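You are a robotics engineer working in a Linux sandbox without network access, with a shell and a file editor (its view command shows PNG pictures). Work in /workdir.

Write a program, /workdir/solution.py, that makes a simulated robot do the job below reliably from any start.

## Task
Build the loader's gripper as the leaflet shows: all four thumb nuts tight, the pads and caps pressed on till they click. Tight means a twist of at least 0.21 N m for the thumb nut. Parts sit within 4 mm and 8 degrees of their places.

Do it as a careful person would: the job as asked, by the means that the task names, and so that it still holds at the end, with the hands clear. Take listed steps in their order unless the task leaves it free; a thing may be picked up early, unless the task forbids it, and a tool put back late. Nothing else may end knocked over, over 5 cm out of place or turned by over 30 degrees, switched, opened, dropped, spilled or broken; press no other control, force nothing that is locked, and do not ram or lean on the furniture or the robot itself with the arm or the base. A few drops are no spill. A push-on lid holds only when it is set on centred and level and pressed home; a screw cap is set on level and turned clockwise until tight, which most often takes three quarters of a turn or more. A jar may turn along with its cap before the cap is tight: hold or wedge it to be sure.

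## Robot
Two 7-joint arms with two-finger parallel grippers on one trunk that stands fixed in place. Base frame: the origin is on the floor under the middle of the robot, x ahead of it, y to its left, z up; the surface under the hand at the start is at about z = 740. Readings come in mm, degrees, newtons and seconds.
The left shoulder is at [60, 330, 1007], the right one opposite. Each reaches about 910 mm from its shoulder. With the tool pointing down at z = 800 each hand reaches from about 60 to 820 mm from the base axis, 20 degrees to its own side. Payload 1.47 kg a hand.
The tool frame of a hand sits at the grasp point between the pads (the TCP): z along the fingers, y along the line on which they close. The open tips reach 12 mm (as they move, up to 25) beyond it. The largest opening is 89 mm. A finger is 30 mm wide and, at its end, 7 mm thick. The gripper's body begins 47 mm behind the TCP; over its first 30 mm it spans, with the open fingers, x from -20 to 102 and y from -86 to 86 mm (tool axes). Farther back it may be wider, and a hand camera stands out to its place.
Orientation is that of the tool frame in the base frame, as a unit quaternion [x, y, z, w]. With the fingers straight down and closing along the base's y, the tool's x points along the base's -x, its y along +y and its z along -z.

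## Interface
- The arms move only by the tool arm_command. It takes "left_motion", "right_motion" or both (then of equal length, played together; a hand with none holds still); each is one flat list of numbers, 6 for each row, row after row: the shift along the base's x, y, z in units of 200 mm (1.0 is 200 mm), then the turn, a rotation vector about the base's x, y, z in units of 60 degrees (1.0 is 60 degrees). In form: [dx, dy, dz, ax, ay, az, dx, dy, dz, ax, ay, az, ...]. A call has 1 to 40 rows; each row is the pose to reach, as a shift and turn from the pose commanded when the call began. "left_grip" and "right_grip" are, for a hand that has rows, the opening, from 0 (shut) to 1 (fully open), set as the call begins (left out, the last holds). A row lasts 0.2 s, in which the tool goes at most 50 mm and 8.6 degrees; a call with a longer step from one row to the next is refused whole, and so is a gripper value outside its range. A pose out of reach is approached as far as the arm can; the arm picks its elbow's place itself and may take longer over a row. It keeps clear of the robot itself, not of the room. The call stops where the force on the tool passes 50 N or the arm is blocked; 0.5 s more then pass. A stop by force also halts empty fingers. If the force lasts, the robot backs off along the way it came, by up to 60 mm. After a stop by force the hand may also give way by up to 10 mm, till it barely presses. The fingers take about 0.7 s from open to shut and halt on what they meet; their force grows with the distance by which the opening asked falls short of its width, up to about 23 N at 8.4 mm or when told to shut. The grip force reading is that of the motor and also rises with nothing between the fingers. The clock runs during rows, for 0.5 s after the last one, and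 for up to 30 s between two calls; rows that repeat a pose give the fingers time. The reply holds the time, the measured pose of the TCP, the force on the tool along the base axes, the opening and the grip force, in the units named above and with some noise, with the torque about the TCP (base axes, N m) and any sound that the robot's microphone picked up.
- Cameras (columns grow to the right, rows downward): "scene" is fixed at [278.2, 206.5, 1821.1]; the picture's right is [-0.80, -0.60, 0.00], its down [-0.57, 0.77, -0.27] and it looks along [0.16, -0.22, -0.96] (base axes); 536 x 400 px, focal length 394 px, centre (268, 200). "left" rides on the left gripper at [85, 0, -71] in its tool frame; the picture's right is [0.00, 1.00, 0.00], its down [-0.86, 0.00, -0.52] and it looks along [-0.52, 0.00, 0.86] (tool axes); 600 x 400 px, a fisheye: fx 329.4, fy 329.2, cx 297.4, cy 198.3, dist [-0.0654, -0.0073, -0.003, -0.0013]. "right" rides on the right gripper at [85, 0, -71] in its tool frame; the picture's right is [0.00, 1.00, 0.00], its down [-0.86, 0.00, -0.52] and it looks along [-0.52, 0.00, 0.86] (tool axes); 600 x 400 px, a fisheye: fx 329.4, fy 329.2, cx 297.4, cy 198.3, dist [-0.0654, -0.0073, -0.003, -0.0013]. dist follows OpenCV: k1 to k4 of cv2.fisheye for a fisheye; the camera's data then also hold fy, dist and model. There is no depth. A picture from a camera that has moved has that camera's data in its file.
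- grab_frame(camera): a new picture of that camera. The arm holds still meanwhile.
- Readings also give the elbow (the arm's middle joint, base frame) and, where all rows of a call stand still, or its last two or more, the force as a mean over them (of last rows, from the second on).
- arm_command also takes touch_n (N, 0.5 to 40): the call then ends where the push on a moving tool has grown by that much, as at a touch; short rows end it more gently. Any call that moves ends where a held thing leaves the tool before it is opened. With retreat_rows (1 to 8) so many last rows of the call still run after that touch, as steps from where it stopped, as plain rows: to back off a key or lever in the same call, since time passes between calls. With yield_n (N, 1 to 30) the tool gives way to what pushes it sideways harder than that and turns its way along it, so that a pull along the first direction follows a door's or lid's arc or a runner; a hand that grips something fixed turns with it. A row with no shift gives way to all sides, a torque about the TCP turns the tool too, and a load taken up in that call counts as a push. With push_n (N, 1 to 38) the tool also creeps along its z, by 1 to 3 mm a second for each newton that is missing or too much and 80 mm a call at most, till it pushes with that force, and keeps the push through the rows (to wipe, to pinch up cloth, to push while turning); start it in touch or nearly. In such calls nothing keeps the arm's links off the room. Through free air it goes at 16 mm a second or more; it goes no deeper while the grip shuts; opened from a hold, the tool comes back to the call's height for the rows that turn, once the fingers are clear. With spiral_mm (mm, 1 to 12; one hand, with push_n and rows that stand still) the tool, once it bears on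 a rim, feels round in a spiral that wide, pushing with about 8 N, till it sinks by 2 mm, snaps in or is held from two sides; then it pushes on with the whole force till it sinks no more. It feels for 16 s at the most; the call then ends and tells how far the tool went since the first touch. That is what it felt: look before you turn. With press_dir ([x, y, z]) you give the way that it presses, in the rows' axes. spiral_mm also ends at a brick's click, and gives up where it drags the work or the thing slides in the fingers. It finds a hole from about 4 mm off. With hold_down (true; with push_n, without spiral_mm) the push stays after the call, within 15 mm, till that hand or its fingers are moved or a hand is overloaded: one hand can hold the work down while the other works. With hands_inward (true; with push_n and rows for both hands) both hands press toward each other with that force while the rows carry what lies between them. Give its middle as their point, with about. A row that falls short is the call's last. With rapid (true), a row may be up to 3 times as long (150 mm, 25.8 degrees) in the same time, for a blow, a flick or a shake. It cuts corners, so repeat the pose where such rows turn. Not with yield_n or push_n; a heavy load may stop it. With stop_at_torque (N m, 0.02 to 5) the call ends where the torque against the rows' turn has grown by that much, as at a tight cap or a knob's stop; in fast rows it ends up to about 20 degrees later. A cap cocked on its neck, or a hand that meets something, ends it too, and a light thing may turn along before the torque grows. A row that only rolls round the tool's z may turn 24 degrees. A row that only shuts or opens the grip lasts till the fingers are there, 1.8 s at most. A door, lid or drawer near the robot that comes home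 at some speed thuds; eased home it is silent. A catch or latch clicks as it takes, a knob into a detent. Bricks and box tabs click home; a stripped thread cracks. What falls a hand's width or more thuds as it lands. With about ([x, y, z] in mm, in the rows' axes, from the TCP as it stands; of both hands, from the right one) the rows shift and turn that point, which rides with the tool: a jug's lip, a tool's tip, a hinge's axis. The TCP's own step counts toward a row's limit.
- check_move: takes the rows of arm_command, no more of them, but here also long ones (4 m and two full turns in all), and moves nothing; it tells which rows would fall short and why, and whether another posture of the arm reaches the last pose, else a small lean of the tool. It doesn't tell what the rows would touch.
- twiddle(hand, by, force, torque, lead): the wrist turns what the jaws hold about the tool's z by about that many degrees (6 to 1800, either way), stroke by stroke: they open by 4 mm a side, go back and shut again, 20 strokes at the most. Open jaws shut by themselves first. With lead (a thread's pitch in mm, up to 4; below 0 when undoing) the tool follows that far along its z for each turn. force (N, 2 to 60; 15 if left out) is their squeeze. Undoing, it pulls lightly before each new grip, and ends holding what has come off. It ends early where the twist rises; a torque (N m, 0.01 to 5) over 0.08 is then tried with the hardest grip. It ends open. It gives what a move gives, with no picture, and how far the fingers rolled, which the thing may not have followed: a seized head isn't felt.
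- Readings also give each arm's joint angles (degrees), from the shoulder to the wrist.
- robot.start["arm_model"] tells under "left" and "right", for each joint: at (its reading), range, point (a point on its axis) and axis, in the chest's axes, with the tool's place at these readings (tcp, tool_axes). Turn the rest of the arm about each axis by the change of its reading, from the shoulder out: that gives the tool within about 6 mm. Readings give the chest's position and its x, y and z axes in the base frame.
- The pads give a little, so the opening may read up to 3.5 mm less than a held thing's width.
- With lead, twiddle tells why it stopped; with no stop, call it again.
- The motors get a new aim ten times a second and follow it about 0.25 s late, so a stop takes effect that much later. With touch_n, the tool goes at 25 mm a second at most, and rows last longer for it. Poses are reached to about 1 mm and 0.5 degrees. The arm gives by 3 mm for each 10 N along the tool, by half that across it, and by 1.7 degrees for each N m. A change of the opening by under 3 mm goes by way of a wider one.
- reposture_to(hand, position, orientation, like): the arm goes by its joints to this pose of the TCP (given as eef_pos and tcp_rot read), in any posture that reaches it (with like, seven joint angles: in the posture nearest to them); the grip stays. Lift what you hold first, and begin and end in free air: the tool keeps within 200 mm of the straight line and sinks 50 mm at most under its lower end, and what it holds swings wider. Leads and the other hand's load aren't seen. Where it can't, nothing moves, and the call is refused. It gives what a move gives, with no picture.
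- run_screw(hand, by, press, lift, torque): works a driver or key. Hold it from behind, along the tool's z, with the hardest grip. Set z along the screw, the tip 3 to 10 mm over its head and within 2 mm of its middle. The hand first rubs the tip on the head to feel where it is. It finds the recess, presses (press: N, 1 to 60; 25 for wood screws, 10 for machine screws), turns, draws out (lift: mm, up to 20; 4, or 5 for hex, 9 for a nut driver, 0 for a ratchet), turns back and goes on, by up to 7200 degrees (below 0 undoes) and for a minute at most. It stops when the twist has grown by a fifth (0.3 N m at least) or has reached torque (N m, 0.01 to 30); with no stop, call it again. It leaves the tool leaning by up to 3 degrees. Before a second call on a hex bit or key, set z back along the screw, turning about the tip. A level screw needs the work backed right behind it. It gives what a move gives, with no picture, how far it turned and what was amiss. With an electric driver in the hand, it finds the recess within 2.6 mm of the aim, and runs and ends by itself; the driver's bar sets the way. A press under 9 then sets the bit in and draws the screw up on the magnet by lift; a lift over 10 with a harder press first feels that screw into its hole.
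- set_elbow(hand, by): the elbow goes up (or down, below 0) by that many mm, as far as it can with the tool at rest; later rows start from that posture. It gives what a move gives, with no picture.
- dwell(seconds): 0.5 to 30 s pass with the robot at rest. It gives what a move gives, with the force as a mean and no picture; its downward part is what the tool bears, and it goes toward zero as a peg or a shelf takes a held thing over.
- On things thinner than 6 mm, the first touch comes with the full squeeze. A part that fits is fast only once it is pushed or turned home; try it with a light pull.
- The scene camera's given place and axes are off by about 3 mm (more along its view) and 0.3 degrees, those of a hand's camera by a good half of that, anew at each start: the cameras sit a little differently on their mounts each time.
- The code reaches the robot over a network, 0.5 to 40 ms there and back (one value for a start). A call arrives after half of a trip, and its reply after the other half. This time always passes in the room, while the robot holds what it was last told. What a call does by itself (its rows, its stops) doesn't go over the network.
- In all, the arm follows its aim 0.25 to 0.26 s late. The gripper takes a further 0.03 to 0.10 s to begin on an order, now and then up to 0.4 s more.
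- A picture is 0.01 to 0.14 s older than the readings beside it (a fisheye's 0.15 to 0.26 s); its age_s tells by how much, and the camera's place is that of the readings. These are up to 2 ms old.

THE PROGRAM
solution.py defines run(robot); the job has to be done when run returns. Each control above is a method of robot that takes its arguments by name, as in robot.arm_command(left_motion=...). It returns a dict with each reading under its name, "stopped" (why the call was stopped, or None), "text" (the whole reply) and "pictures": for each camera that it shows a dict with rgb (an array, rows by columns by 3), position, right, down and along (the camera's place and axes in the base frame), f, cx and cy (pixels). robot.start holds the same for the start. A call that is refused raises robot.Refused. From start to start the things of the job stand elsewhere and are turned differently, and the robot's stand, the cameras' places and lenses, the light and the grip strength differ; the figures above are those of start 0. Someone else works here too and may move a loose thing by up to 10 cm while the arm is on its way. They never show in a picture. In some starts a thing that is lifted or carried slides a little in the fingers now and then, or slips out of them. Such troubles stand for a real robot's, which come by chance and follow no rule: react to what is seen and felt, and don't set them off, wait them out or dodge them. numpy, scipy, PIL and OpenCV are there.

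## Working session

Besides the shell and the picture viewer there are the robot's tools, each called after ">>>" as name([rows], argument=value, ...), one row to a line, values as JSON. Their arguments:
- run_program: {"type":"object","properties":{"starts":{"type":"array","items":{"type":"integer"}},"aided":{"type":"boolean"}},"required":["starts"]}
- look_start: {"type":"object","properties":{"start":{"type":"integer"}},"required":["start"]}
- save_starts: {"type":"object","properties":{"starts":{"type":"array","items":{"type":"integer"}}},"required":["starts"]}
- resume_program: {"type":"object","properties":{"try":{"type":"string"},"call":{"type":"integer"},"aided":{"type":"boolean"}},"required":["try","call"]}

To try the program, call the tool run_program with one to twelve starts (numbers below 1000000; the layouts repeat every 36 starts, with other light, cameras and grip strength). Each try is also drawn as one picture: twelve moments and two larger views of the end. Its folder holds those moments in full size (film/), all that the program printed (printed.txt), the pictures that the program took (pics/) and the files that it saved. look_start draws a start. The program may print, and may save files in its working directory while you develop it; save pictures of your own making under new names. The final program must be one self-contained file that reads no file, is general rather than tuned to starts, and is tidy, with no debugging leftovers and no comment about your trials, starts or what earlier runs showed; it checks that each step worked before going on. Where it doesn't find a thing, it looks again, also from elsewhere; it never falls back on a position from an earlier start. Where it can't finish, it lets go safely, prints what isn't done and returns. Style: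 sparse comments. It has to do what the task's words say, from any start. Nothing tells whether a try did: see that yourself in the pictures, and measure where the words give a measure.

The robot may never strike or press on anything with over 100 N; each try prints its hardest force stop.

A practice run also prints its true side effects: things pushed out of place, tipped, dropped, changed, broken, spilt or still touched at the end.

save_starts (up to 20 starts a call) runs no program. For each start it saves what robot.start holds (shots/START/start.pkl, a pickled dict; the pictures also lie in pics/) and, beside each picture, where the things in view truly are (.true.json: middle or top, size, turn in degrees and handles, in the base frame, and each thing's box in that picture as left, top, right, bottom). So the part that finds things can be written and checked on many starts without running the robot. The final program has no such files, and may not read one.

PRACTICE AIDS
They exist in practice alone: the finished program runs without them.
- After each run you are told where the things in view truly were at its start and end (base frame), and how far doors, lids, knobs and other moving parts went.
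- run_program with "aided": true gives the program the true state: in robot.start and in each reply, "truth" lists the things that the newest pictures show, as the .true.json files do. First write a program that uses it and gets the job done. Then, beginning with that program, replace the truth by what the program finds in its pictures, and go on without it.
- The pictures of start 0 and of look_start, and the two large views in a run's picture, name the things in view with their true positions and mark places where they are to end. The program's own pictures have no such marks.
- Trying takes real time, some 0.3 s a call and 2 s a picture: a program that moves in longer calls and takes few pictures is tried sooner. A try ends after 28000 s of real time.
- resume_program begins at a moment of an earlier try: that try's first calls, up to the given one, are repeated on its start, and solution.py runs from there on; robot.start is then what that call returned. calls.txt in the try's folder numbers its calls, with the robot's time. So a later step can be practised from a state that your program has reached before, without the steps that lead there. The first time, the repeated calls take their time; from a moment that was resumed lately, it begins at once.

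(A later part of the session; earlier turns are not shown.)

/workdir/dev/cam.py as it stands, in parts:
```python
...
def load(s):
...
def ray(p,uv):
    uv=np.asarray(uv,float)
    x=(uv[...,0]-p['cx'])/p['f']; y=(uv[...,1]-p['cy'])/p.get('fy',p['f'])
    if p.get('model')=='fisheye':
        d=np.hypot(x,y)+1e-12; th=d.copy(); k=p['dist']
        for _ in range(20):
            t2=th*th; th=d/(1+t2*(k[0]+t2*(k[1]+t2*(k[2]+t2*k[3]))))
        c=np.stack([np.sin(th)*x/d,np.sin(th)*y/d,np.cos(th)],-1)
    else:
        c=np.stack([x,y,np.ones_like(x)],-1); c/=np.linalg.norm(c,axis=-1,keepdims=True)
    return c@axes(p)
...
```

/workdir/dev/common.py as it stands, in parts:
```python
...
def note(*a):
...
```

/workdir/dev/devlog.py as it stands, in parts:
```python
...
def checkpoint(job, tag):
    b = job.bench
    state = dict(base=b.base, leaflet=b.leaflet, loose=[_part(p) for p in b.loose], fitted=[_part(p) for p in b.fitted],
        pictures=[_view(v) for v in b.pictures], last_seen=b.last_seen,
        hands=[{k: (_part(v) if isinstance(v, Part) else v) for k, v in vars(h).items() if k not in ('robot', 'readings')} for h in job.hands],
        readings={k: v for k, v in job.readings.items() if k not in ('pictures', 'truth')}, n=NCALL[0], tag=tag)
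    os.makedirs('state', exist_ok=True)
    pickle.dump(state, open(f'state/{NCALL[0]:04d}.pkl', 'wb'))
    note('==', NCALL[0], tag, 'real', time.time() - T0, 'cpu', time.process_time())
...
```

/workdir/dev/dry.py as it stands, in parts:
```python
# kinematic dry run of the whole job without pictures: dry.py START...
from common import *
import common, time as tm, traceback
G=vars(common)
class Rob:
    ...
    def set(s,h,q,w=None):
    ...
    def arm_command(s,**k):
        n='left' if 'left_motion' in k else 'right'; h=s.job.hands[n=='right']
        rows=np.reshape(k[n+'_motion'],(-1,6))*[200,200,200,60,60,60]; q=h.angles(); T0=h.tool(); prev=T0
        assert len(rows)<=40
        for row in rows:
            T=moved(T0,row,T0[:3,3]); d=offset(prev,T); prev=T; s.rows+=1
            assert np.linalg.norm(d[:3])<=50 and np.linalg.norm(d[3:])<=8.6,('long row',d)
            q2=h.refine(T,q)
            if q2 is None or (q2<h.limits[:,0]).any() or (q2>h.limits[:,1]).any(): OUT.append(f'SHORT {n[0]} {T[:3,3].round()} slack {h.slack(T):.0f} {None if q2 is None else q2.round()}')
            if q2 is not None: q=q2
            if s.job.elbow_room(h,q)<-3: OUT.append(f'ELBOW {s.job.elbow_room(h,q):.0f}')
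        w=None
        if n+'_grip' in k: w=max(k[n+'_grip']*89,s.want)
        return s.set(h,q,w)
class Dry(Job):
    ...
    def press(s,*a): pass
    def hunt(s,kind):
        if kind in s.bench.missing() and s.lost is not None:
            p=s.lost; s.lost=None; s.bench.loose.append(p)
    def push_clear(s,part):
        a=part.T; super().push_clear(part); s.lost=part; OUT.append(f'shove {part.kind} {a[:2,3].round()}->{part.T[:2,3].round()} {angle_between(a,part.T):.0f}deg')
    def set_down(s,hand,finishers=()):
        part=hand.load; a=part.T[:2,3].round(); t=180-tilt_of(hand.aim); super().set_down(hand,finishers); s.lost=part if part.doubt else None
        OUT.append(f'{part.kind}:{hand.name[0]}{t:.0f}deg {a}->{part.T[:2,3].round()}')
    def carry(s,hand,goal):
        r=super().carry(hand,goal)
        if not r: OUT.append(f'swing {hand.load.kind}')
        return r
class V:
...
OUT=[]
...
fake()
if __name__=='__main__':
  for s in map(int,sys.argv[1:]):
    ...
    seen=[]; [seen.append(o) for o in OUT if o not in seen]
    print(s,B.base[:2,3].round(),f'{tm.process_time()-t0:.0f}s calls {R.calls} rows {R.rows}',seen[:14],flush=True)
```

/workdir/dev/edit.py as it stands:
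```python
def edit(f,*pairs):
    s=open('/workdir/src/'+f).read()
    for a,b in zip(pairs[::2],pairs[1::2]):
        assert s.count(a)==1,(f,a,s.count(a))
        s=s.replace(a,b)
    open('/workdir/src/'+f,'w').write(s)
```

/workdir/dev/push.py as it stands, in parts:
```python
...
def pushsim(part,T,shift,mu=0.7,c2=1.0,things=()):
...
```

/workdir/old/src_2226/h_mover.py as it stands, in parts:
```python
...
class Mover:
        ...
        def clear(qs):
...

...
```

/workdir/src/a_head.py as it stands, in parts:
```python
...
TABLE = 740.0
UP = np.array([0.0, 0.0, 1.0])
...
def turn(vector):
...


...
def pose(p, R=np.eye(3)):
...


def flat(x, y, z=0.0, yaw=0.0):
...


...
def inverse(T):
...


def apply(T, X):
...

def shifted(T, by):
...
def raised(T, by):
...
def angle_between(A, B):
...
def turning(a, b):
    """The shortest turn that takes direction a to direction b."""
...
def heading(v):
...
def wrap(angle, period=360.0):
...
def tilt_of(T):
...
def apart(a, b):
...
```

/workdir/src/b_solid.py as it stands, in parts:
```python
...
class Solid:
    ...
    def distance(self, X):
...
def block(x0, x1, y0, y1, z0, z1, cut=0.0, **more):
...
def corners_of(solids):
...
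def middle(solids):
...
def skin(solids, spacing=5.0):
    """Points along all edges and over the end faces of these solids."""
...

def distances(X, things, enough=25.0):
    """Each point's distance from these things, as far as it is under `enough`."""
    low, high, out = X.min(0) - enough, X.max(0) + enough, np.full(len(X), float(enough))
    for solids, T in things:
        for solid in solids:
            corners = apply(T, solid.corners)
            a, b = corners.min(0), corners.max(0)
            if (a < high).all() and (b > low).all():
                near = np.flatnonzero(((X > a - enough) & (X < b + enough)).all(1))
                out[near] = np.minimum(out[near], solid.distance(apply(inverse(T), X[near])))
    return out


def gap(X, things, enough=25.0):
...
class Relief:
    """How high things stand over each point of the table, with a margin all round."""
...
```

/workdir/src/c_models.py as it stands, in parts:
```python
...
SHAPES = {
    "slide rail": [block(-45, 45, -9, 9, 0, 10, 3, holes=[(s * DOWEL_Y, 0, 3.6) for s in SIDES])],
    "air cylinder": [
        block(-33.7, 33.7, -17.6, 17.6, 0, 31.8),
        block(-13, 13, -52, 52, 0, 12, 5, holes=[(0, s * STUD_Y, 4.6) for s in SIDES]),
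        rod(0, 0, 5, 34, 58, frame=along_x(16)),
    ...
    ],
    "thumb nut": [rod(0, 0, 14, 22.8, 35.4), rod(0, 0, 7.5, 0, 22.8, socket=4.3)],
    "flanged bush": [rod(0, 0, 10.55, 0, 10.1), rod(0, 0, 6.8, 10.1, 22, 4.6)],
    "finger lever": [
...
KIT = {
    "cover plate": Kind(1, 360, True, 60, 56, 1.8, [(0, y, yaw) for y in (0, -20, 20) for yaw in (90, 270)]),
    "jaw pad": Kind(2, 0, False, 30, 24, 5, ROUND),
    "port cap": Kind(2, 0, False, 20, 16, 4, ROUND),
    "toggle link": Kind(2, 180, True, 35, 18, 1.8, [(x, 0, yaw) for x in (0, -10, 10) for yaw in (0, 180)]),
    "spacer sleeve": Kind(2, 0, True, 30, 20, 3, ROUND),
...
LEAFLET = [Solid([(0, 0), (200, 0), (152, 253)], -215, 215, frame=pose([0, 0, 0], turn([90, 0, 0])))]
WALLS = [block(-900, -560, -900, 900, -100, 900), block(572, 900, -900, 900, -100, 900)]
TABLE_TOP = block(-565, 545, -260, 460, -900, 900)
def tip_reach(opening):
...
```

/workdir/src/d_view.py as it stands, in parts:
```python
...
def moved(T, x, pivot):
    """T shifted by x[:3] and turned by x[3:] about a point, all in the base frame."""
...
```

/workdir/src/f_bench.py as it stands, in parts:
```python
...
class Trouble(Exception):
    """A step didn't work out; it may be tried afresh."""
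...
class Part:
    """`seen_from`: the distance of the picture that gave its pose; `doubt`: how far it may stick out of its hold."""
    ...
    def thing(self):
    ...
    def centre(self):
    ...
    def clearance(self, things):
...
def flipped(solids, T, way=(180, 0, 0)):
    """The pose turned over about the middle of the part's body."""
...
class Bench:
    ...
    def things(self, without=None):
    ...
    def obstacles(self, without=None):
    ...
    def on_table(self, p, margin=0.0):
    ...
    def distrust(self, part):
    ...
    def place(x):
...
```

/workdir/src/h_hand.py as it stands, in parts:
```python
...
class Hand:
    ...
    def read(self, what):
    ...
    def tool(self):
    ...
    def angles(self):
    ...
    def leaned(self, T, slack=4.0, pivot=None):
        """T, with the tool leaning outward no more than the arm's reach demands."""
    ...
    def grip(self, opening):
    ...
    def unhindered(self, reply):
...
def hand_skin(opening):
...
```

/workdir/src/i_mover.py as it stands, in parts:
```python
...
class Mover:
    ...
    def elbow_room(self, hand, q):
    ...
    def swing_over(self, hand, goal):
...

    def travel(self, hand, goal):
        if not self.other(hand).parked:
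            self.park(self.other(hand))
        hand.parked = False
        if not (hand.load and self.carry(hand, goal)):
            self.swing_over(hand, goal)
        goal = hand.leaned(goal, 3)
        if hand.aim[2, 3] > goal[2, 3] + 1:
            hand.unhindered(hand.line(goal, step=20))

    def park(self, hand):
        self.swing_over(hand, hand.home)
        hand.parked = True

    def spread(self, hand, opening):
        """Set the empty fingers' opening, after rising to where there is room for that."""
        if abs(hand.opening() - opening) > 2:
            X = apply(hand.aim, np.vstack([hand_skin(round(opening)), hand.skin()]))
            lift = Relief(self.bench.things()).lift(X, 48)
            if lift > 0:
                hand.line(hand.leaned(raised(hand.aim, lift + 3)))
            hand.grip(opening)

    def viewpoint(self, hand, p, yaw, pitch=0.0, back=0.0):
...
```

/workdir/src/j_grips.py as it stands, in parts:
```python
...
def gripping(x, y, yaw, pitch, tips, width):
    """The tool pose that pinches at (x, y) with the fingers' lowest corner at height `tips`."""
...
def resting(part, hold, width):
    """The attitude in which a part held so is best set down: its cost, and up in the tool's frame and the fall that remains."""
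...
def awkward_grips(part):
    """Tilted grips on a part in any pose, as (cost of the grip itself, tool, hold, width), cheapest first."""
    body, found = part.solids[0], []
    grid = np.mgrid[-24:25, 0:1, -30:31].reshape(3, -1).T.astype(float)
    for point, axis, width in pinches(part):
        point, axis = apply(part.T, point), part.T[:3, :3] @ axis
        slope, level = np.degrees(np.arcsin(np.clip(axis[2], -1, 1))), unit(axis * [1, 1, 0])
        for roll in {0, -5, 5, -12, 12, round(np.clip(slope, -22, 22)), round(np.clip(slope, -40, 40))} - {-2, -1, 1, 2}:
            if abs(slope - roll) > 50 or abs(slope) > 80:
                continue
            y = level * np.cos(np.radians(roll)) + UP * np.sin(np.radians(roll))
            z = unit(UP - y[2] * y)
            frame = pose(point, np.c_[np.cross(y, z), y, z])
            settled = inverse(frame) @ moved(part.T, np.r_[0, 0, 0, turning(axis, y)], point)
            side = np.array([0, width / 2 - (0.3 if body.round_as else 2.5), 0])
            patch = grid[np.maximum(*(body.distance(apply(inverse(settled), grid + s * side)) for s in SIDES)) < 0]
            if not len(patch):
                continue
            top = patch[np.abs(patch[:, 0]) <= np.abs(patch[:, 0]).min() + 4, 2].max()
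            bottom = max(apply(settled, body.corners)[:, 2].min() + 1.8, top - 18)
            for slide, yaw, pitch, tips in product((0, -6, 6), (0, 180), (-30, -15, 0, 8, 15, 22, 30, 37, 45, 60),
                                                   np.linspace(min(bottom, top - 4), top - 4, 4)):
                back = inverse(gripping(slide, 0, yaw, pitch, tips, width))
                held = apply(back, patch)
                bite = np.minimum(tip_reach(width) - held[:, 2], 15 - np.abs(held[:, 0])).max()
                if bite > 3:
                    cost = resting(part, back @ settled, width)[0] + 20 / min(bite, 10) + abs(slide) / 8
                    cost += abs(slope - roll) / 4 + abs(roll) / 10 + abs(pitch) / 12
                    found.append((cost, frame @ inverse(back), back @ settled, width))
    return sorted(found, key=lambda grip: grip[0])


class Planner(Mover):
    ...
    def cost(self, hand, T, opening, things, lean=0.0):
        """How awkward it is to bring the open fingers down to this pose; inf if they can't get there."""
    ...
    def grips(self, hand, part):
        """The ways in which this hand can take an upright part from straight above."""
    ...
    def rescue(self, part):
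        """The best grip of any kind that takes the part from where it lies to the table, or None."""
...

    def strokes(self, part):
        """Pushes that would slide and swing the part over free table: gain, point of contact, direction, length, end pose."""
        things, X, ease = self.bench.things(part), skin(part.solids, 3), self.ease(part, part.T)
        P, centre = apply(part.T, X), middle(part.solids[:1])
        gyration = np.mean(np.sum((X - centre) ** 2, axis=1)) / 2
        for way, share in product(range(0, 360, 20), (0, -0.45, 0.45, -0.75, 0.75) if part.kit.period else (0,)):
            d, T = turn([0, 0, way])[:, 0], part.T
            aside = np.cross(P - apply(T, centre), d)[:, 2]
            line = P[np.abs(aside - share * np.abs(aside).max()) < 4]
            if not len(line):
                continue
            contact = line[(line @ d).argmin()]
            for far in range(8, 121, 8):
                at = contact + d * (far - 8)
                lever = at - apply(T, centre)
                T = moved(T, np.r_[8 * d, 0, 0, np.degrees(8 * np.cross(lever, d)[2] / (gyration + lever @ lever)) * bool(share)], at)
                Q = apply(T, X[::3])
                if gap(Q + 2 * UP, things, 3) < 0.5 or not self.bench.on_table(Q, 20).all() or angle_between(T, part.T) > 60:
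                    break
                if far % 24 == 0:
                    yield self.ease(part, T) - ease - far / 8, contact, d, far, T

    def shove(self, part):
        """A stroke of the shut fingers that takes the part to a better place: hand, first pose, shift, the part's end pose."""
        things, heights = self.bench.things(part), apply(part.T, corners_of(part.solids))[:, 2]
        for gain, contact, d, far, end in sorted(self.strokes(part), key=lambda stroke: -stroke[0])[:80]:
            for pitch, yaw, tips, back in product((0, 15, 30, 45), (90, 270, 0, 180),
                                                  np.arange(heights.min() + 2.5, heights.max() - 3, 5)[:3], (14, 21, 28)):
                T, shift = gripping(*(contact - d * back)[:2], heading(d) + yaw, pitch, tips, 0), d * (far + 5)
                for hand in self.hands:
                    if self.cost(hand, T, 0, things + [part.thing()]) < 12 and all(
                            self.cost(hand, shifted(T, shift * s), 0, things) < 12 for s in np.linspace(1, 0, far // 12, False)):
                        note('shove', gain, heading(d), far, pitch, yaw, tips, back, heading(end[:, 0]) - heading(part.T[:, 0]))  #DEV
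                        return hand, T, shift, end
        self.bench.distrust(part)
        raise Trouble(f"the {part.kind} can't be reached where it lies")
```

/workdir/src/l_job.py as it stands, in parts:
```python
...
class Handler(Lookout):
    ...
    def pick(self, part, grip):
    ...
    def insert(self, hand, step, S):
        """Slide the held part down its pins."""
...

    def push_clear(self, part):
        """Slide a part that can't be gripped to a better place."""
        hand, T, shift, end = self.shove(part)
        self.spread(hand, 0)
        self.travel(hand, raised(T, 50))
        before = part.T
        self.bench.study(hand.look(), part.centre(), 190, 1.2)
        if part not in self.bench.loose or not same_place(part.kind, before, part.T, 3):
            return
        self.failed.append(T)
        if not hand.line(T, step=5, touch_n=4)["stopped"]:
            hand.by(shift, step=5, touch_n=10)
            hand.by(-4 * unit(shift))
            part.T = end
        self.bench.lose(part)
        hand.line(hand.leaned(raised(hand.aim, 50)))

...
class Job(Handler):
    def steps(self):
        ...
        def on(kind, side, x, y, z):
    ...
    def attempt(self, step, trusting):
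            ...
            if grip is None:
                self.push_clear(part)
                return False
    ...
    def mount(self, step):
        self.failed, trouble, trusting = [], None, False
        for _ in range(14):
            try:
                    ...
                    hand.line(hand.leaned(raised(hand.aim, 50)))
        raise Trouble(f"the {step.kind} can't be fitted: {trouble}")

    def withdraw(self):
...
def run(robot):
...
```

```bash
cd /workdir/dev; python3 - <<'E'
s=open('dry.py').read()
a=s.index("    def hunt(s,kind):"); b=s.index("    def carry(s,hand,goal):")
s=s[:a]+'''    def hunt(s,kind):
        B=s.bench; B.loose+=[p for p in s.all if p.kind==kind and p not in B.loose+B.fitted and all(h.load is not p for h in s.hands)]
        for p in B.loose: p.doubt=0
    def shove(s,part):
        hand,T,shift,end=super().shove(part); rng=s.rng
        real=pushsim(part,shifted(T,np.r_[rng.normal(0,1.2,2),0]),shift,rng.uniform(.35,.9),rng.uniform(1,1.7),s.bench.things(part))
        OUT.append(f'shove {part.kind} {hand.name[0]} {np.linalg.norm(shift):.0f}mm {part.T[:2,3].round()}->{real[:2,3].round()} {angle_between(real,part.T):.0f}/{angle_between(end,part.T):.0f}deg')
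        return hand,T,shift,real
    def set_down(s,hand,finishers=()):
        part=hand.load; a=part.T[:2,3].round(); t=180-tilt_of(hand.aim); super().set_down(hand,finishers)
        OUT.append(f'{part.kind}:{hand.name[0]}{t:.0f}deg {a}->{part.T[:2,3].round()}')
'''+s[b:]
s=s.replace("from common import *\n","from common import *\nfrom push import pushsim\n")
s=s.replace("            if s.job.elbow_room(h,q)<-3","            if T[2,3]>1250: OUT.append('HIGH')\n            if s.job.elbow_room(h,q)<-3")
open('dry.py','w').write(s)
E
cat > mc.py <<'E'
# kinematic dry runs from recorded surveys: mc.py plain LAYOUT... | moved SEED... | fallen SEED...
from dry import *
def make(st):
    R=Rob(None); R.want=0
    def part(d):
        p=Part(d['kind'],d['T']); vars(p).update(d); return p
    J=R.job=Dry.__new__(Dry); J.robot,J.readings,J.failed,J.rng=R,dict(st['readings']),[],np.random.default_rng(1)
    B=J.bench=Bench.__new__(Bench); B.base,B.leaflet=st['base'],st['leaflet']
    B.loose,B.fitted,B.pictures,B.misleading,B.last_seen=[part(d) for d in st['loose']],[part(d) for d in st['fitted']],[],[],None
    J.hands=[]; J.all=B.loose+B.fitted
    for d in st['hands']:
        h=Hand.__new__(Hand); vars(h).update(d); h.robot,h.readings=R,J.readings; J.hands.append(h)
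    for h in J.hands:
        J.readings.update(R.set(h,h.angles())); h.aim=h.tool()
    return J,B,R
def save(J):
    b=J.bench; f=lambda p:{k:v for k,v in vars(p).items() if k not in('solids','kit')}
    return pickle.loads(pickle.dumps(dict(base=b.base,leaflet=b.leaflet,loose=[f(p) for p in b.loose],fitted=[f(p) for p in b.fitted],readings=J.readings,
        hands=[{k:v for k,v in vars(h).items() if k not in('robot','readings')} for h in J.hands])))
def report(tag,t0):
    seen=[]; [seen.append(o) for o in OUT if o not in seen and not o.startswith('swing')]
    print(tag,f'{tm.process_time()-t0:.0f}s',seen[:24],flush=True)
def lying(kind,rng):
    from scipy.spatial import ConvexHull
    S=SHAPES[kind]; C=corners_of(S); H=ConvexHull(C); c=middle(S[:1])
    if kind=='thumb nut': c=np.array([0,0,24.])
    if kind=='flanged bush': c=np.array([0,0,8.])
    for _ in range(999):
        i=rng.choice(len(H.equations)); n=H.equations[i,:3]; on=C[np.abs(C@n+H.equations[i,3])<0.3]; R=turn(turning(n,-UP)) if n[2]<0.9999 else turn([180,0,0])
        Q=np.float32((on@R.T)[:,:2]); hull=cv2.convexHull(Q); margin=cv2.pointPolygonTest(hull,tuple(map(float,(R@c)[:2])),True)
        if margin>(0.3 if S[0].round_as else 4): break
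    T=flat(0,0,0,rng.uniform(0,360))@pose([0,0,0],R); T=shifted(T,[0,0,TABLE-apply(T,C)[:,2].min()]-apply(T,middle(S))*[1,1,0])
    return flipped(S,T) if KIT[kind].reversible and T[2,2]<-0.1 else T
def case(mode,seed):
    rng=np.random.default_rng(seed); k,n=rng.integers(36),rng.integers(19)
    J,B,R=make(pickle.load(open(f'/tmp/steps{k}.pkl','rb'))[n]); step=J.steps()[n]; J.rng=rng
    parts=[p for p in B.loose if p.kind==step.kind]; part=parts[rng.integers(len(parts))]; T0=part.T
    for p in parts:
        if p is not part: p.spare=True
    L=lying(part.kind,rng) if mode=='fallen' else None
    for _ in range(500):
        a=rng.uniform(0,6.28); d=np.array([np.cos(a),np.sin(a),0])
        if mode=='moved':
            part.T=shifted(T0,d*rng.uniform(60,100)); need=8
        else:
            f=rng.uniform(); p=(T0[:3,3]*f+step.seat()[:3,3]*(1-f))*[1,1,0]; part.T=shifted(L,p); need=0
            if part.clearance(B.obstacles(part))<0: 
                part.T=shifted(L,p+d*rng.uniform(60,130))
                if part.clearance(B.obstacles(part))<0: continue
                d=np.array([np.cos(a*7),np.sin(a*7),0])
            for s in range(int(rng.exponential(35))):
                old=part.T; part.T=shifted(old,2*d)
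                if part.clearance(B.obstacles(part))<0: part.T=shifted(old,-d*rng.exponential(6)*(rng.uniform()<.7)); break
        if part.clearance(B.obstacles(part))>=need and B.on_table(apply(part.T,corners_of(part.solids)),10).all(): break
    return J,B,R,part,step,f'{mode} {seed} L{k} n{n} {part.kind} {part.centre().round()[:2]} fix{apply(inverse(B.base),part.centre()).round()[:2]} tilt{tilt_of(part.T):.0f}'
if __name__=='__main__':
  mode=sys.argv[1]
  for k in map(int,sys.argv[2:]):
    OUT.clear(); t0=tm.process_time()
    if mode=='plain':
        J,B,R=make(pickle.load(open(f'/workdir/dev/layouts/{k}.pkl','rb'))); states=[]; tag=f'{k}'
        try:
            for step in J.steps(): states.append(save(J)); J.mount(step)
            J.withdraw(); pickle.dump(states,open(f'/tmp/steps{k}.pkl','wb'))
        except Exception: tag+=' FAIL'; OUT.append(traceback.format_exc()[-500:])
        report(tag,t0)
    else:
        J,B,R,part,step,tag=case(mode,k)
        choose=J.choose; J.choose=lambda parts,seat: choose([p for p in parts if not hasattr(p,'spare')] or parts,seat)
        try:
            _,g,f=J.choose([part],step.seat())
            if g is not None and f is None and abs(apply(inverse(B.base),part.centre())[0])<420: print('easy',tag,flush=True); continue
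            J.mount(step); tag='ok '+tag
        except Trouble as e: tag='FAIL '+tag; OUT.append(str(e))
        except Exception: tag='CRASH '+tag; OUT.append(traceback.format_exc()[-500:])
        report(tag,t0)
E
export OMP_NUM_THREADS=1 OPENBLAS_NUM_THREADS=1; (python3 mc.py plain $(seq 0 2 35) > /tmp/p0.txt 2>&1 &); (python3 mc.py plain $(seq 1 2 35) > /tmp/p1.txt 2>&1 &) ; sleep 100; cat /tmp/p0.txt /tmp/p1.txt
```

```text
0 27s []
2 33s ['toggle link:r8deg [759. -69.]->[466. -65.]', 'thumb nut:r22deg [ 824. -255.]->[ 706. -305.]', 'port cap:l22deg [774.  51.]->[436. -25.]']
4 26s []
1 27s []
3 29s ['thumb nut:r8deg [ 298. -294.]->[ 334. -255.]']
5 36s ['thumb nut:r0deg [ 683. -491.]->[495. -35.]', 'spacer sleeve:r30deg [ 853. -418.]->[ 706. -355.]', 'cover plate:r5deg [ 802. -264.]->[ 436. -275.]']
```

```bash
cd /workdir; python3 - <<'E'
s=open('src/j_grips.py').read()
a=s.index("    def strokes(self, part):")
s=s[:a]+'''    def strokes(self, part):
        """Pushes that would slide and swing the part over free table: the place and way, and gain and pose at each length."""
        things, X, ease = self.bench.things(part), skin(part.solids, 3), self.ease(part, part.T)
        P, centre = apply(part.T, X), middle(part.solids[:1])
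        gyration = np.mean(np.sum((X - centre) ** 2, axis=1)) / 2
        for way, share in product(range(0, 360, 15), (0, -0.45, 0.45, -0.8, 0.8) if part.kit.period else (0,)):
            d, T, stages = turn([0, 0, way])[:, 0], part.T, []
            aside = np.cross(P - apply(T, centre), d)[:, 2]
            line = P[np.abs(aside - share * np.abs(aside).max()) < 3]
            contact = line[(line @ d).argmin()] if len(line) else P[0] + 4 * d
            for far in range(10, 161, 10):
                at = contact + d * (far - 10)
                glancing = share and gap((at - 4 * d)[None], [(part.solids, T)]) < 2.6
                lever = at - apply(T, centre)
                T = moved(T, np.r_[10 * d, 0, 0, np.degrees(10 * np.cross(lever, d)[2] / (gyration + lever @ lever)) * bool(share)], at)
                Q = apply(T, X[::3])
                if glancing or gap(Q + 2 * UP, things, 3) < 0.5 or not self.bench.on_table(Q, 20).all():
                    break
                stages.append((self.ease(part, T) - ease - far / 10, far, T))
            if stages:
                yield contact, d, np.sign(share), stages

    def stances(self, part, contact, d, side):
        """Poses of the shut fingers a little behind a point of contact, with their inner edge on it, and that gap."""
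        heights = apply(part.T, corners_of(part.solids))[:, 2]
        for pitch, yaw, tips in product((0, 15, 30, 45), (90, 270, 0, 180, 45, 135, 225, 315),
                                        np.arange(heights.min() + 2.5, heights.max() - 3, 5)[:3]):
            T = gripping(*contact[:2], heading(d) + yaw, pitch, tips, 0)
            F = apply(T, hand_skin(0))
            F = F[F[:, 2] < heights.max()]
            aside = np.cross(F[F[:, 2] < tips + 7] - contact, d)[:, 2]
            shift = np.cross(UP, d) * np.interp(side, (-1, 1), (aside.max(), aside.min()))
            backs = np.arange(-10, 60, 2.0)
            touching = distances((F + shift - backs[:, None, None] * d).reshape(-1, 3), [part.thing()], 1).reshape(len(backs), -1).min(1) < 0
            for spare in (5, 14) if touching.any() else ():
                yield shifted(T, shift - d * (backs[touching].max() + spare)), spare

    def shove(self, part):
        """A stroke of the shut fingers that takes the part to a better place: hand, first pose, shift, the part's end pose."""
        things, best, found = self.bench.things(part), -15, None
        for contact, d, side, stages in sorted(self.strokes(part), key=lambda stroke: -max(s[0] for s in stroke[3])):
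            if max(gain for gain, _, _ in stages) < best + 3:
                break
            for (T, spare), hand in product(self.stances(part, contact, d, side), self.hands):
                if max(gain for gain, _, _ in stages) < best + 3:
                    break
                if self.cost(hand, T, 0, things + [part.thing()]) < 12:
                    for gain, far, end in stages:
                        if self.cost(hand, shifted(T, d * (far + spare)), 0, things) >= 12:
                            break
                        if gain > best + 1:
                            best, found = gain, (hand, T, d * (far + spare), end)
        if found:
            note('shove', best, heading(found[2]), np.linalg.norm(found[2]), 180 - tilt_of(found[1]), found[3][:2, 3], wrap(heading(found[3][:, 0]) - heading(part.T[:, 0])))  #DEV
        return found
'''
open('src/j_grips.py','w').write(s)
E
cd dev; python3 - <<'E'
from edit import edit
edit('l_job.py','''        hand, T, shift, end = self.shove(part)
''','''        if not (stroke := self.shove(part)):
            self.bench.distrust(part)
            raise Trouble(f"the {part.kind} can't be reached where it lies")
        hand, T, shift, end = stroke
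''')
s=open('dry.py').read()
s=s.replace("        hand,T,shift,end=super().shove(part); rng=s.rng\n","        if not (r:=super().shove(part)): return r\n        hand,T,shift,end=r; rng=s.rng\n")
open('dry.py','w').write(s)
E
sleep 420; cat /tmp/p0.txt /tmp/p1.txt | grep "^1[49]\|FAIL" | cut -c1-1500; cat /tmp/p0.txt /tmp/p1.txt | wc -l
```

```text
14 50s ['thumb nut:r0deg [ 710. -388.]->[515. 134.]', 'thumb nut:r0deg [ 684. -334.]->[515. 134.]', 'flanged bush:l15deg [796. 210.]->[724. 335.]', 'spacer sleeve:r8deg [ 780. -218.]->[ 696. -345.]', 'shove cover plate l 53mm [800. -33.]->[792. -66.] 3/14deg', 'shove cover plate r 29mm [792. -66.]->[782. -73.] 7/21deg', 'shove cover plate r 29mm [782. -73.]->[788. -89.] 3/7deg', 'cover plate cost 19', 'cover plate:r45deg [788. -89.]->[485.  14.]', 'thumb nut:r22deg [ 849. -278.]->[ 666. -306.]']
19 53s ['thumb nut:r0deg [ 475. -445.]->[ 435. -135.]', 'toggle link cost 13', 'shove cover plate r 53mm [ 885. -289.]->[ 838. -283.] 15/36deg', 'cover plate:r30deg [ 838. -283.]->[ 615. -335.]', 'jaw pad:l0deg [707.  43.]->[465.  25.]']
31
```

```bash
cd /workdir/dev; cat > mc14.py <<'E'
from mc import *
k=int(sys.argv[1])
for seed in map(int,sys.argv[2:]):
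    J,B,R=make(pickle.load(open(f'/tmp/steps{k}.pkl','rb'))[12]); J.rng=rng=np.random.default_rng(seed); OUT.clear(); t0=tm.process_time()
    p=[p for p in B.loose if p.kind=='cover plate'][0]; p.T=p.T@flat(*rng.normal(0,2,2),0,rng.normal(0,2))
    try: J.mount(J.steps()[12])
    except Trouble as e: OUT.append('FAIL '+str(e))
    report(seed,t0)
E
export OMP_NUM_THREADS=1 OPENBLAS_NUM_THREADS=1; sleep 60; (timeout 450 python3 mc14.py 14 1 2 3 4 5 6 > /tmp/a.txt 2>&1 &);  timeout 450 python3 mc14.py 19 1 2 3 4; sleep 60; cat /tmp/a.txt
```

```text
1 4s ['shove cover plate r 55mm [ 886. -287.]->[ 846. -268.] 21/34deg', 'cover plate:r30deg [ 846. -268.]->[ 615. -335.]']
2 4s ['shove cover plate r 55mm [ 885. -290.]->[ 847. -270.] 29/35deg', 'cover plate:r22deg [ 847. -270.]->[ 615. -335.]']
3 5s ['shove cover plate r 55mm [ 887. -295.]->[ 847. -288.] 25/37deg', 'cover plate:r30deg [ 847. -288.]->[ 615. -335.]']
4 5s ['shove cover plate r 55mm [ 884. -288.]->[ 846. -282.] 24/38deg', 'cover plate:r30deg [ 846. -282.]->[ 615. -335.]']
1 6s ['shove cover plate r 55mm [800. -34.]->[797. -75.] 16/24deg', 'cover plate cost 13', 'cover plate:r37deg [797. -75.]->[485.  14.]']
2 6s ['shove cover plate r 55mm [800. -32.]->[794. -69.] 19/25deg', 'cover plate cost 13', 'cover plate:r30deg [794. -69.]->[485.  14.]']
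3 6s ['shove cover plate r 55mm [796. -28.]->[792. -69.] 18/24deg', 'cover plate cost 19', 'cover plate:r37deg [792. -69.]->[485.  14.]']
4 6s ['shove cover plate r 65mm [802. -32.]->[799. -84.] 21/28deg', 'cover plate cost 11', 'cover plate:r30deg [799. -84.]->[485.  14.]']
5 18s ['shove cover plate r 35mm [802. -30.]->[787. -35.] 17/25deg', 'shove cover plate l 25mm [787. -35.]->[787. -52.] 7/6deg', 'shove cover plate l 15mm [787. -52.]->[787. -53.] 0/2deg', 'shove cover plate l 24mm [787. -53.]->[787. -64.] 0/0deg', 'cover plate cost 14', 'cover plate:r30deg [787. -64.]->[485.  14.]']
6 6s ['shove cover plate r 45mm [799. -36.]->[795. -66.] 13/20deg', 'cover plate cost 16', 'cover plate:r30deg [795. -66.]->[485.  14.]']
```

```bash
cd /workdir/dev; python3 - <<'E'
from edit import edit
edit('l_job.py','''    def push_clear(self, part):
        """Slide a part that can't be gripped to a better place."""
        if not (stroke := self.shove(part)):
            self.bench.distrust(part)
            raise Trouble(f"the {part.kind} can't be reached where it lies")
        hand, T, shift, end = stroke
        self.spread(hand, 0)
''','''    def make_room(self, part):
        """Free a part that can't be gripped: take a neighbour away, or slide the part to a better place."""
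        if self.move_neighbour(part, 25):
            return
        if stroke := self.shove(part):
            self.push(part, *stroke)
        elif not self.move_neighbour(part, 90):
            self.bench.distrust(part)
            raise Trouble(f"the {part.kind} can't be reached where it lies")

    def move_neighbour(self, part, within):
        P = apply(part.T, skin(part.solids))
        gaps = {p: gap(P, [p.thing()], within) for p in self.bench.loose if p is not part}
        for other in sorted((p for p in gaps if gaps[p] < within), key=gaps.get):
            plain = [grip for hand in self.hands for grip in self.grips(hand, other)]
            if grip := min(plain, key=lambda grip: grip.cost) if plain else self.rescue(other):
                note('neighbour', other.kind, other.T[:3, 3])  #DEV
                self.pick(other, grip)
                self.set_down(grip.hand)
                self.hunt(other.kind)
                return True
        return False

    def push(self, part, hand, T, shift, end):
        self.spread(hand, 0)
''','self.push_clear(part)','self.make_room(part)',
'''        for _ in range(14):''','''        for _ in range(20):''',
'''can't be fitted: {trouble}")''','''can't be fitted: {trouble or 'it gives no good grip'}")''')
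edit('i_mover.py','''    def travel(self, hand, goal):
        if not self.other(hand).parked:
            self.park(self.other(hand))
        hand.parked = False
        if not (hand.load and self.carry(hand, goal)):
            self.swing_over(hand, goal)
        goal = hand.leaned(goal, 3)
        if hand.aim[2, 3] > goal[2, 3] + 1:
            hand.unhindered(hand.line(goal, step=20))

    def park(self, hand):
        self.swing_over(hand, hand.home)
''','''    def off_walls(self, T, X):
        """T, drawn back till these points of the tool are well clear of the side walls."""
        along = apply(inverse(self.bench.base) @ T, X)[:, 0]
        return shifted(T, self.bench.base[:3, 0] * (max(0, LEFT_WALL + 30 - along.min()) - max(0, along.max() + 30 - RIGHT_WALL)))

    def disengage(self, hand, X, least):
        """Rise over the things on the bench and draw back from the walls, as far as these points of the tool need."""
        relief, T = Relief(self.bench.things(hand.load)), self.off_walls(hand.aim, X)
        lift = max(relief.lift(apply(M, X), least) for M in (hand.aim, T))
        if lift > 0:
            hand.unhindered(hand.line(hand.leaned(raised(hand.aim, lift + 3))))
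        if apart(T[:3, 3], hand.aim[:3, 3]) > 1:
            hand.unhindered(hand.line(self.off_walls(hand.aim, X)))

    def leave_wall(self, hand):
        if gap(apply(hand.aim, hand.skin()), [(WALLS, self.bench.base)], 28) < 28:
            self.disengage(hand, hand.skin(), 22)

    def travel(self, hand, goal):
        if not self.other(hand).parked:
            self.park(self.other(hand))
        hand.parked = False
        self.leave_wall(hand)
        near = self.off_walls(goal, hand.skin())
        if not (hand.load and self.carry(hand, near)):
            self.swing_over(hand, near)
        if hand.aim[2, 3] > goal[2, 3] + 1 or apart(near[:3, 3], goal[:3, 3]) > 1:
            hand.unhindered(hand.line(hand.leaned(goal, 3), step=20))

    def park(self, hand):
        self.leave_wall(hand)
        self.swing_over(hand, hand.home)
''','''            X = apply(hand.aim, np.vstack([hand_skin(round(opening)), hand.skin()]))
            lift = Relief(self.bench.things()).lift(X, 48)
            if lift > 0:
                hand.line(hand.leaned(raised(hand.aim, lift + 3)))
            hand.grip(opening)
''','''            self.disengage(hand, np.vstack([hand_skin(round(opening)), hand.skin()]), 48)
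            hand.grip(opening)
''')
edit('c_models.py','''WALLS = [block(-900, -560, -900, 900, -100, 900), block(572, 900, -900, 900, -100, 900)]''',
'''LEFT_WALL, RIGHT_WALL = -560.0, 572.0
WALLS = [block(-900, LEFT_WALL, -900, 900, -100, 900), block(RIGHT_WALL, 900, -900, 900, -100, 900)]''')
edit('j_grips.py','for roll in {0, -5, 5, -12, 12, round','for roll in {0, -5, 5, -12, 12, -20, 20, round',
'''                bite = np.minimum(tip_reach(width) - held[:, 2], 15 - np.abs(held[:, 0])).max()
''','''                bite = np.minimum(tip_reach(width) - held[:, 2], 15 - np.abs(held[:, 0])).max()
''')
E
grep -n "Relief(" ../src/*.py
```

```text
../src/i_mover.py:42:        relief, X, now = Relief(self.bench.obstacles(hand.load)), hand.skin(), hand.angles()
../src/i_mover.py:79:        relief = Relief(self.bench.obstacles(hand.load), 12 + hand.load.doubt)
../src/i_mover.py:106:        relief, T = Relief(self.bench.things(hand.load)), self.off_walls(hand.aim, X)
../src/i_mover.py:141:        relief = Relief(self.bench.obstacles(), 24)
```

```bash
cd /workdir/dev; python3 - <<'E'
from edit import edit
edit('j_grips.py','''                    cost = resting(part, back @ settled, width)[0] + 20 / min(bite, 10) + abs(slide) / 8
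''','''                    bite -= width / 2 * abs(np.sin(np.radians(slope - roll)))
                    cost = resting(part, back @ settled, width)[0] + 20 / np.clip(bite, 2, 12) + abs(slide) / 8
''','''                stages.append((self.ease(part, T) - ease - far / 10, far, T))
''','''                stages.append((self.ease(part, T) - ease - far / 10 - 10 * (far < 20), far, T))
''')
E
ls /tmp/steps*.pkl | wc -l; export OMP_NUM_THREADS=1 OPENBLAS_NUM_THREADS=1; (python3 mc.py moved $(seq 0 299) > /tmp/m0.txt 2>&1 &); (python3 mc.py fallen $(seq 0 299) > /tmp/f0.txt 2>&1 &) ; sleep 540; for f in /tmp/m0.txt /tmp/f0.txt; do cut -d' ' -f1 $f | sort | uniq -c; grep "^FAIL\|^CRASH\|HIGH\|SHORT\|ELBOW" $f | cut -c1-600; done
```

```text
36
    226 easy
     74 ok
ok moved 141 L14 n13 thumb nut [ 916. -278.] fix[253. 241.] tilt0 7s ['thumb nut cost 9', 'SHORT r [ 714. -345.  816.] slack 202 None', 'SHORT r [ 688. -345.  834.] slack 230 None', 'thumb nut:r37deg [ 916. -278.]->[ 696. -345.]', 'SHORT r [ 688. -345.  840.] slack 230 None']
ok moved 295 L6 n2 thumb nut [ 760. -472.] fix[497. 135.] tilt0 3s ['ELBOW -6', 'ELBOW -9', 'ELBOW -12', 'thumb nut:r0deg [ 760. -472.]->[465.  65.]']
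      4 easy
     13 ok
```

```bash
cat /tmp/f0.txt | cut -c1-400; ps aux | grep mc.py | head
```

```text
easy fallen 0 L30 n12 cover plate [ 735. -270.] fix[194. 110.] tilt0
easy fallen 1 L17 n9 toggle link [432. -40.] fix[-35. -94.] tilt0
ok fallen 2 L30 n4 flanged bush [551. 196.] fix[-272.  -74.] tilt90 5s ['flanged bush cost 15', 'flanged bush:l60deg [561. 190.]->[648. 323.]']
ok fallen 3 L29 n1 air cylinder [720. 149.] fix[-224.   95.] tilt148 6s ['air cylinder cost 27', 'air cylinder:l41deg [727. 172.]->[685. 377.]']
ok fallen 4 L26 n17 jaw pad [ 757. -122.] fix[146. 132.] tilt90 3s ['jaw pad cost 8', 'jaw pad:r15deg [ 761. -111.]->[ 703. -292.]']
ok fallen 5 L24 n15 port cap [547. 190.] fix[-215.   23.] tilt180 9s ['port cap cost 21', 'port cap:l0deg [547. 190.]->[543. 324.]']
easy fallen 6 L16 n10 spacer sleeve [613. -99.] fix[123.  89.] tilt0
ok fallen 7 L34 n11 spacer sleeve [ 486. -441.] fix[415. -39.] tilt90 4s ['spacer sleeve cost 11', 'spacer sleeve:r30deg [ 480. -434.]->[ 395. -381.]']
easy fallen 8 L25 n6 finger lever [429.  65.] fix[-140. -146.] tilt0
ok fallen 9 L15 n16 port cap [528. 185.] fix[-210.  -47.] tilt90 3s ['port cap cost 15', 'port cap:l60deg [533. 174.]->[536. 333.]']
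ok fallen 10 L27 n18 jaw pad [ 466. -168.] fix[ 93. -59.] tilt0 168s ['jaw pad cost 13', 'jaw pad:l15deg [ 466. -168.]->[ 365. -115.]']
ok fallen 11 L4 n2 thumb nut [717.  39.] fix[-114.  192.] tilt74 3s ['thumb nut cost 18', 'thumb nut:l15deg [704.  51.]->[619. 254.]']
ok fallen 12 L22 n4 flanged bush [ 664. -150.] fix[ 75. 139.] tilt180 7s ['flanged bush cost 22', 'flanged bush:r0deg [ 664. -150.]->[ 666. -425.]']
ok fallen 13 L32 n16 port cap [670. 135.] fix[-210.   45.] tilt180 8s ['port cap cost 21', 'port cap:l0deg [670. 135.]->[668. 276.]']
ok fallen 14 L5 n15 port cap [542.  19.] fix[-94. -83.] tilt90 4s ['port cap cost 13', 'port cap:r60deg [554.  17.]->[ 588. -395.]']
ok fallen 15 L33 n13 thumb nut [750. -31.] fix[ 56. 125.] tilt180 7s ['thumb nut cost 22', 'thumb nut:r15deg [750. -31.]->[ 727. -320.]']
ok fallen 16 L19 n10 spacer sleeve [ 642. -258.] fix[283.  17.] tilt90 4s ['spacer sleeve cost 11', 'spacer sleeve:r30deg [ 633. -255.]->[ 555. -331.]']
agent     2732  0.0  0.0   4320  2664 ?        S    13:11   0:00 grep mc.py
```

```bash
cd /workdir/dev; export OMP_NUM_THREADS=1 OPENBLAS_NUM_THREADS=1; cat > /tmp/prof.py <<'E'
import sys; sys.path.insert(0,'/workdir/dev')
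from mc import *
import cProfile,pstats
J,B,R,part,step,tag=case('fallen',int(sys.argv[1])); print(tag,len(hand_skin(30)))
t=tm.time(); g=awkward_grips(part); print(len(g),tm.time()-t)
cProfile.run('r=J.rescue(part)','/tmp/p.out'); print(r and r.cost); pstats.Stats('/tmp/p.out').sort_stats('cumtime').print_stats(14)
E
timeout 400 python3 /tmp/prof.py 17 | cut -c1-150; tail -3 /tmp/f0.txt | cut -c1-400
```

```text
fallen 17 L26 n16 port cap [563. 123.] fix[-99. -62.] tilt0 1810
14280 2.2115695476531982
None
Tue Dec 22 13:14:28 2026    /tmp/p.out

         82863429 function calls in 132.320 seconds

   Ordered by: cumulative time
   List reduced from 144 to 14 due to restriction <14>

   ncalls  tottime  percall  cumtime  percall filename:lineno(function)
        1    0.000    0.000  132.320  132.320 {built-in method builtins.exec}
        1    0.000    0.000  132.320  132.320 <string>:1(<module>)
        1    0.309    0.309  132.320  132.320 /workdir/src/j_grips.py:120(rescue)
    28560    0.080    0.000  128.800    0.005 /workdir/src/j_grips.py:104(opened)
   128604    0.084    0.000  128.725    0.001 {built-in method builtins.min}
   114240    0.165    0.000  128.641    0.001 /workdir/src/j_grips.py:107(<genexpr>)
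    85680    0.417    0.000  128.445    0.001 /workdir/src/j_grips.py:88(cost)
    41626    0.067    0.000  114.942    0.003 /workdir/src/b_solid.py:125(gap)
    41626   30.350    0.001  114.777    0.003 /workdir/src/b_solid.py:112(distances)
 10906212   46.123    0.000   46.123    0.000 {method 'reduce' of 'numpy.ufunc' objects}
  4783061    1.790    0.000   34.298    0.000 {method 'all' of 'numpy.ndarray' objects}
  4426026   14.045    0.000   14.773    0.000 /workdir/src/a_head.py:46(apply)
  1043775    3.308    0.000   14.392    0.000 /workdir/src/b_solid.py:67(distance)


ok fallen 14 L5 n15 port cap [542.  19.] fix[-94. -83.] tilt90 4s ['port cap cost 13', 'port cap:r60deg [554.  17.]->[ 588. -395.]']
ok fallen 15 L33 n13 thumb nut [750. -31.] fix[ 56. 125.] tilt180 7s ['thumb nut cost 22', 'thumb nut:r15deg [750. -31.]->[ 727. -320.]']
ok fallen 16 L19 n10 spacer sleeve [ 642. -258.] fix[283.  17.] tilt90 4s ['spacer sleeve cost 11', 'spacer sleeve:r30deg [ 633. -255.]->[ 555. -331.]']
```

```bash
cd /workdir/dev; pkill -f "mc.py fallen"; python3 - <<'E'
from edit import edit
edit('b_solid.py','''def distances(X, things, enough=25.0):
    """Each point's distance from these things, as far as it is under `enough`."""
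    low, high, out = X.min(0) - enough, X.max(0) + enough, np.full(len(X), float(enough))
    for solids, T in things:
        for solid in solids:
            corners = apply(T, solid.corners)
            a, b = corners.min(0), corners.max(0)
            if (a < high).all() and (b > low).all():
                near = np.flatnonzero(((X > a - enough) & (X < b + enough)).all(1))
                out[near] = np.minimum(out[near], solid.distance(apply(inverse(T), X[near])))
    return out
''','''@lru_cache(64)
def boxed(things):
    """All solids of these things, each with its way back from the base frame, and the bounds of each."""
    placed = [(solid, np.frombuffer(T).reshape(4, 4)) for solids, T in things for solid in solids]
    corners = [apply(T, solid.corners) for solid, T in placed]
    return [(solid, inverse(T)) for solid, T in placed], np.reshape([(c.min(0), c.max(0)) for c in corners], (-1, 2, 3))


def distances(X, things, enough=25.0):
    """Each point's distance from these things, as far as it is under `enough`."""
    placed, bounds = boxed(tuple((tuple(solids), T.tobytes()) for solids, T in things))
    low, high, out = bounds[:, 0] - enough, bounds[:, 1] + enough, np.full(len(X), float(enough))
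    x, y, z = X.T
    for i in np.flatnonzero(((low < X.max(0)) & (high > X.min(0))).all(1)):
        (solid, back), a, b = placed[i], low[i], high[i]
        near = np.flatnonzero((x > a[0]) & (x < b[0]) & (y > a[1]) & (y < b[1]) & (z > a[2]) & (z < b[2]))
        if len(near):
            out[near] = np.minimum(out[near], solid.distance(apply(back, X[near])))
    return out
''')
E
export OMP_NUM_THREADS=1 OPENBLAS_NUM_THREADS=1; timeout 400 python3 /tmp/prof.py 17 | cut -c1-150; grep -n "distances(\|gap(" ../src/*.py | wc -l
```

```text
fallen 17 L26 n16 port cap [563. 123.] fix[-99. -62.] tilt0 1810
14280 1.861738920211792
None
Tue Dec 22 13:16:02 2026    /tmp/p.out

         38260399 function calls in 41.531 seconds

   Ordered by: cumulative time
   List reduced from 150 to 14 due to restriction <14>

   ncalls  tottime  percall  cumtime  percall filename:lineno(function)
        1    0.000    0.000   41.531   41.531 {built-in method builtins.exec}
        1    0.000    0.000   41.531   41.531 <string>:1(<module>)
        1    0.185    0.185   41.531   41.531 /workdir/src/j_grips.py:120(rescue)
    28560    0.040    0.000   38.639    0.001 /workdir/src/j_grips.py:104(opened)
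   128604    0.049    0.000   38.602    0.000 {built-in method builtins.min}
   114240    0.096    0.000   38.553    0.000 /workdir/src/j_grips.py:107(<genexpr>)
    85680    0.267    0.000   38.440    0.000 /workdir/src/j_grips.py:88(cost)
    41626    0.050    0.000   28.232    0.001 /workdir/src/b_solid.py:133(gap)
    41626   14.521    0.000   28.106    0.001 /workdir/src/b_solid.py:120(distances)
    69093    0.292    0.000    6.558    0.000 /workdir/src/h_hand.py:97(leaned)
  1052416    5.099    0.000    5.099    0.000 {method 'reduce' of 'numpy.ufunc' objects}
   343664    1.118    0.000    4.676    0.000 /workdir/src/b_solid.py:67(distance)
   154773    0.873    0.000    3.486    0.000 /workdir/src/h_hand.py:57(slack)


21
```

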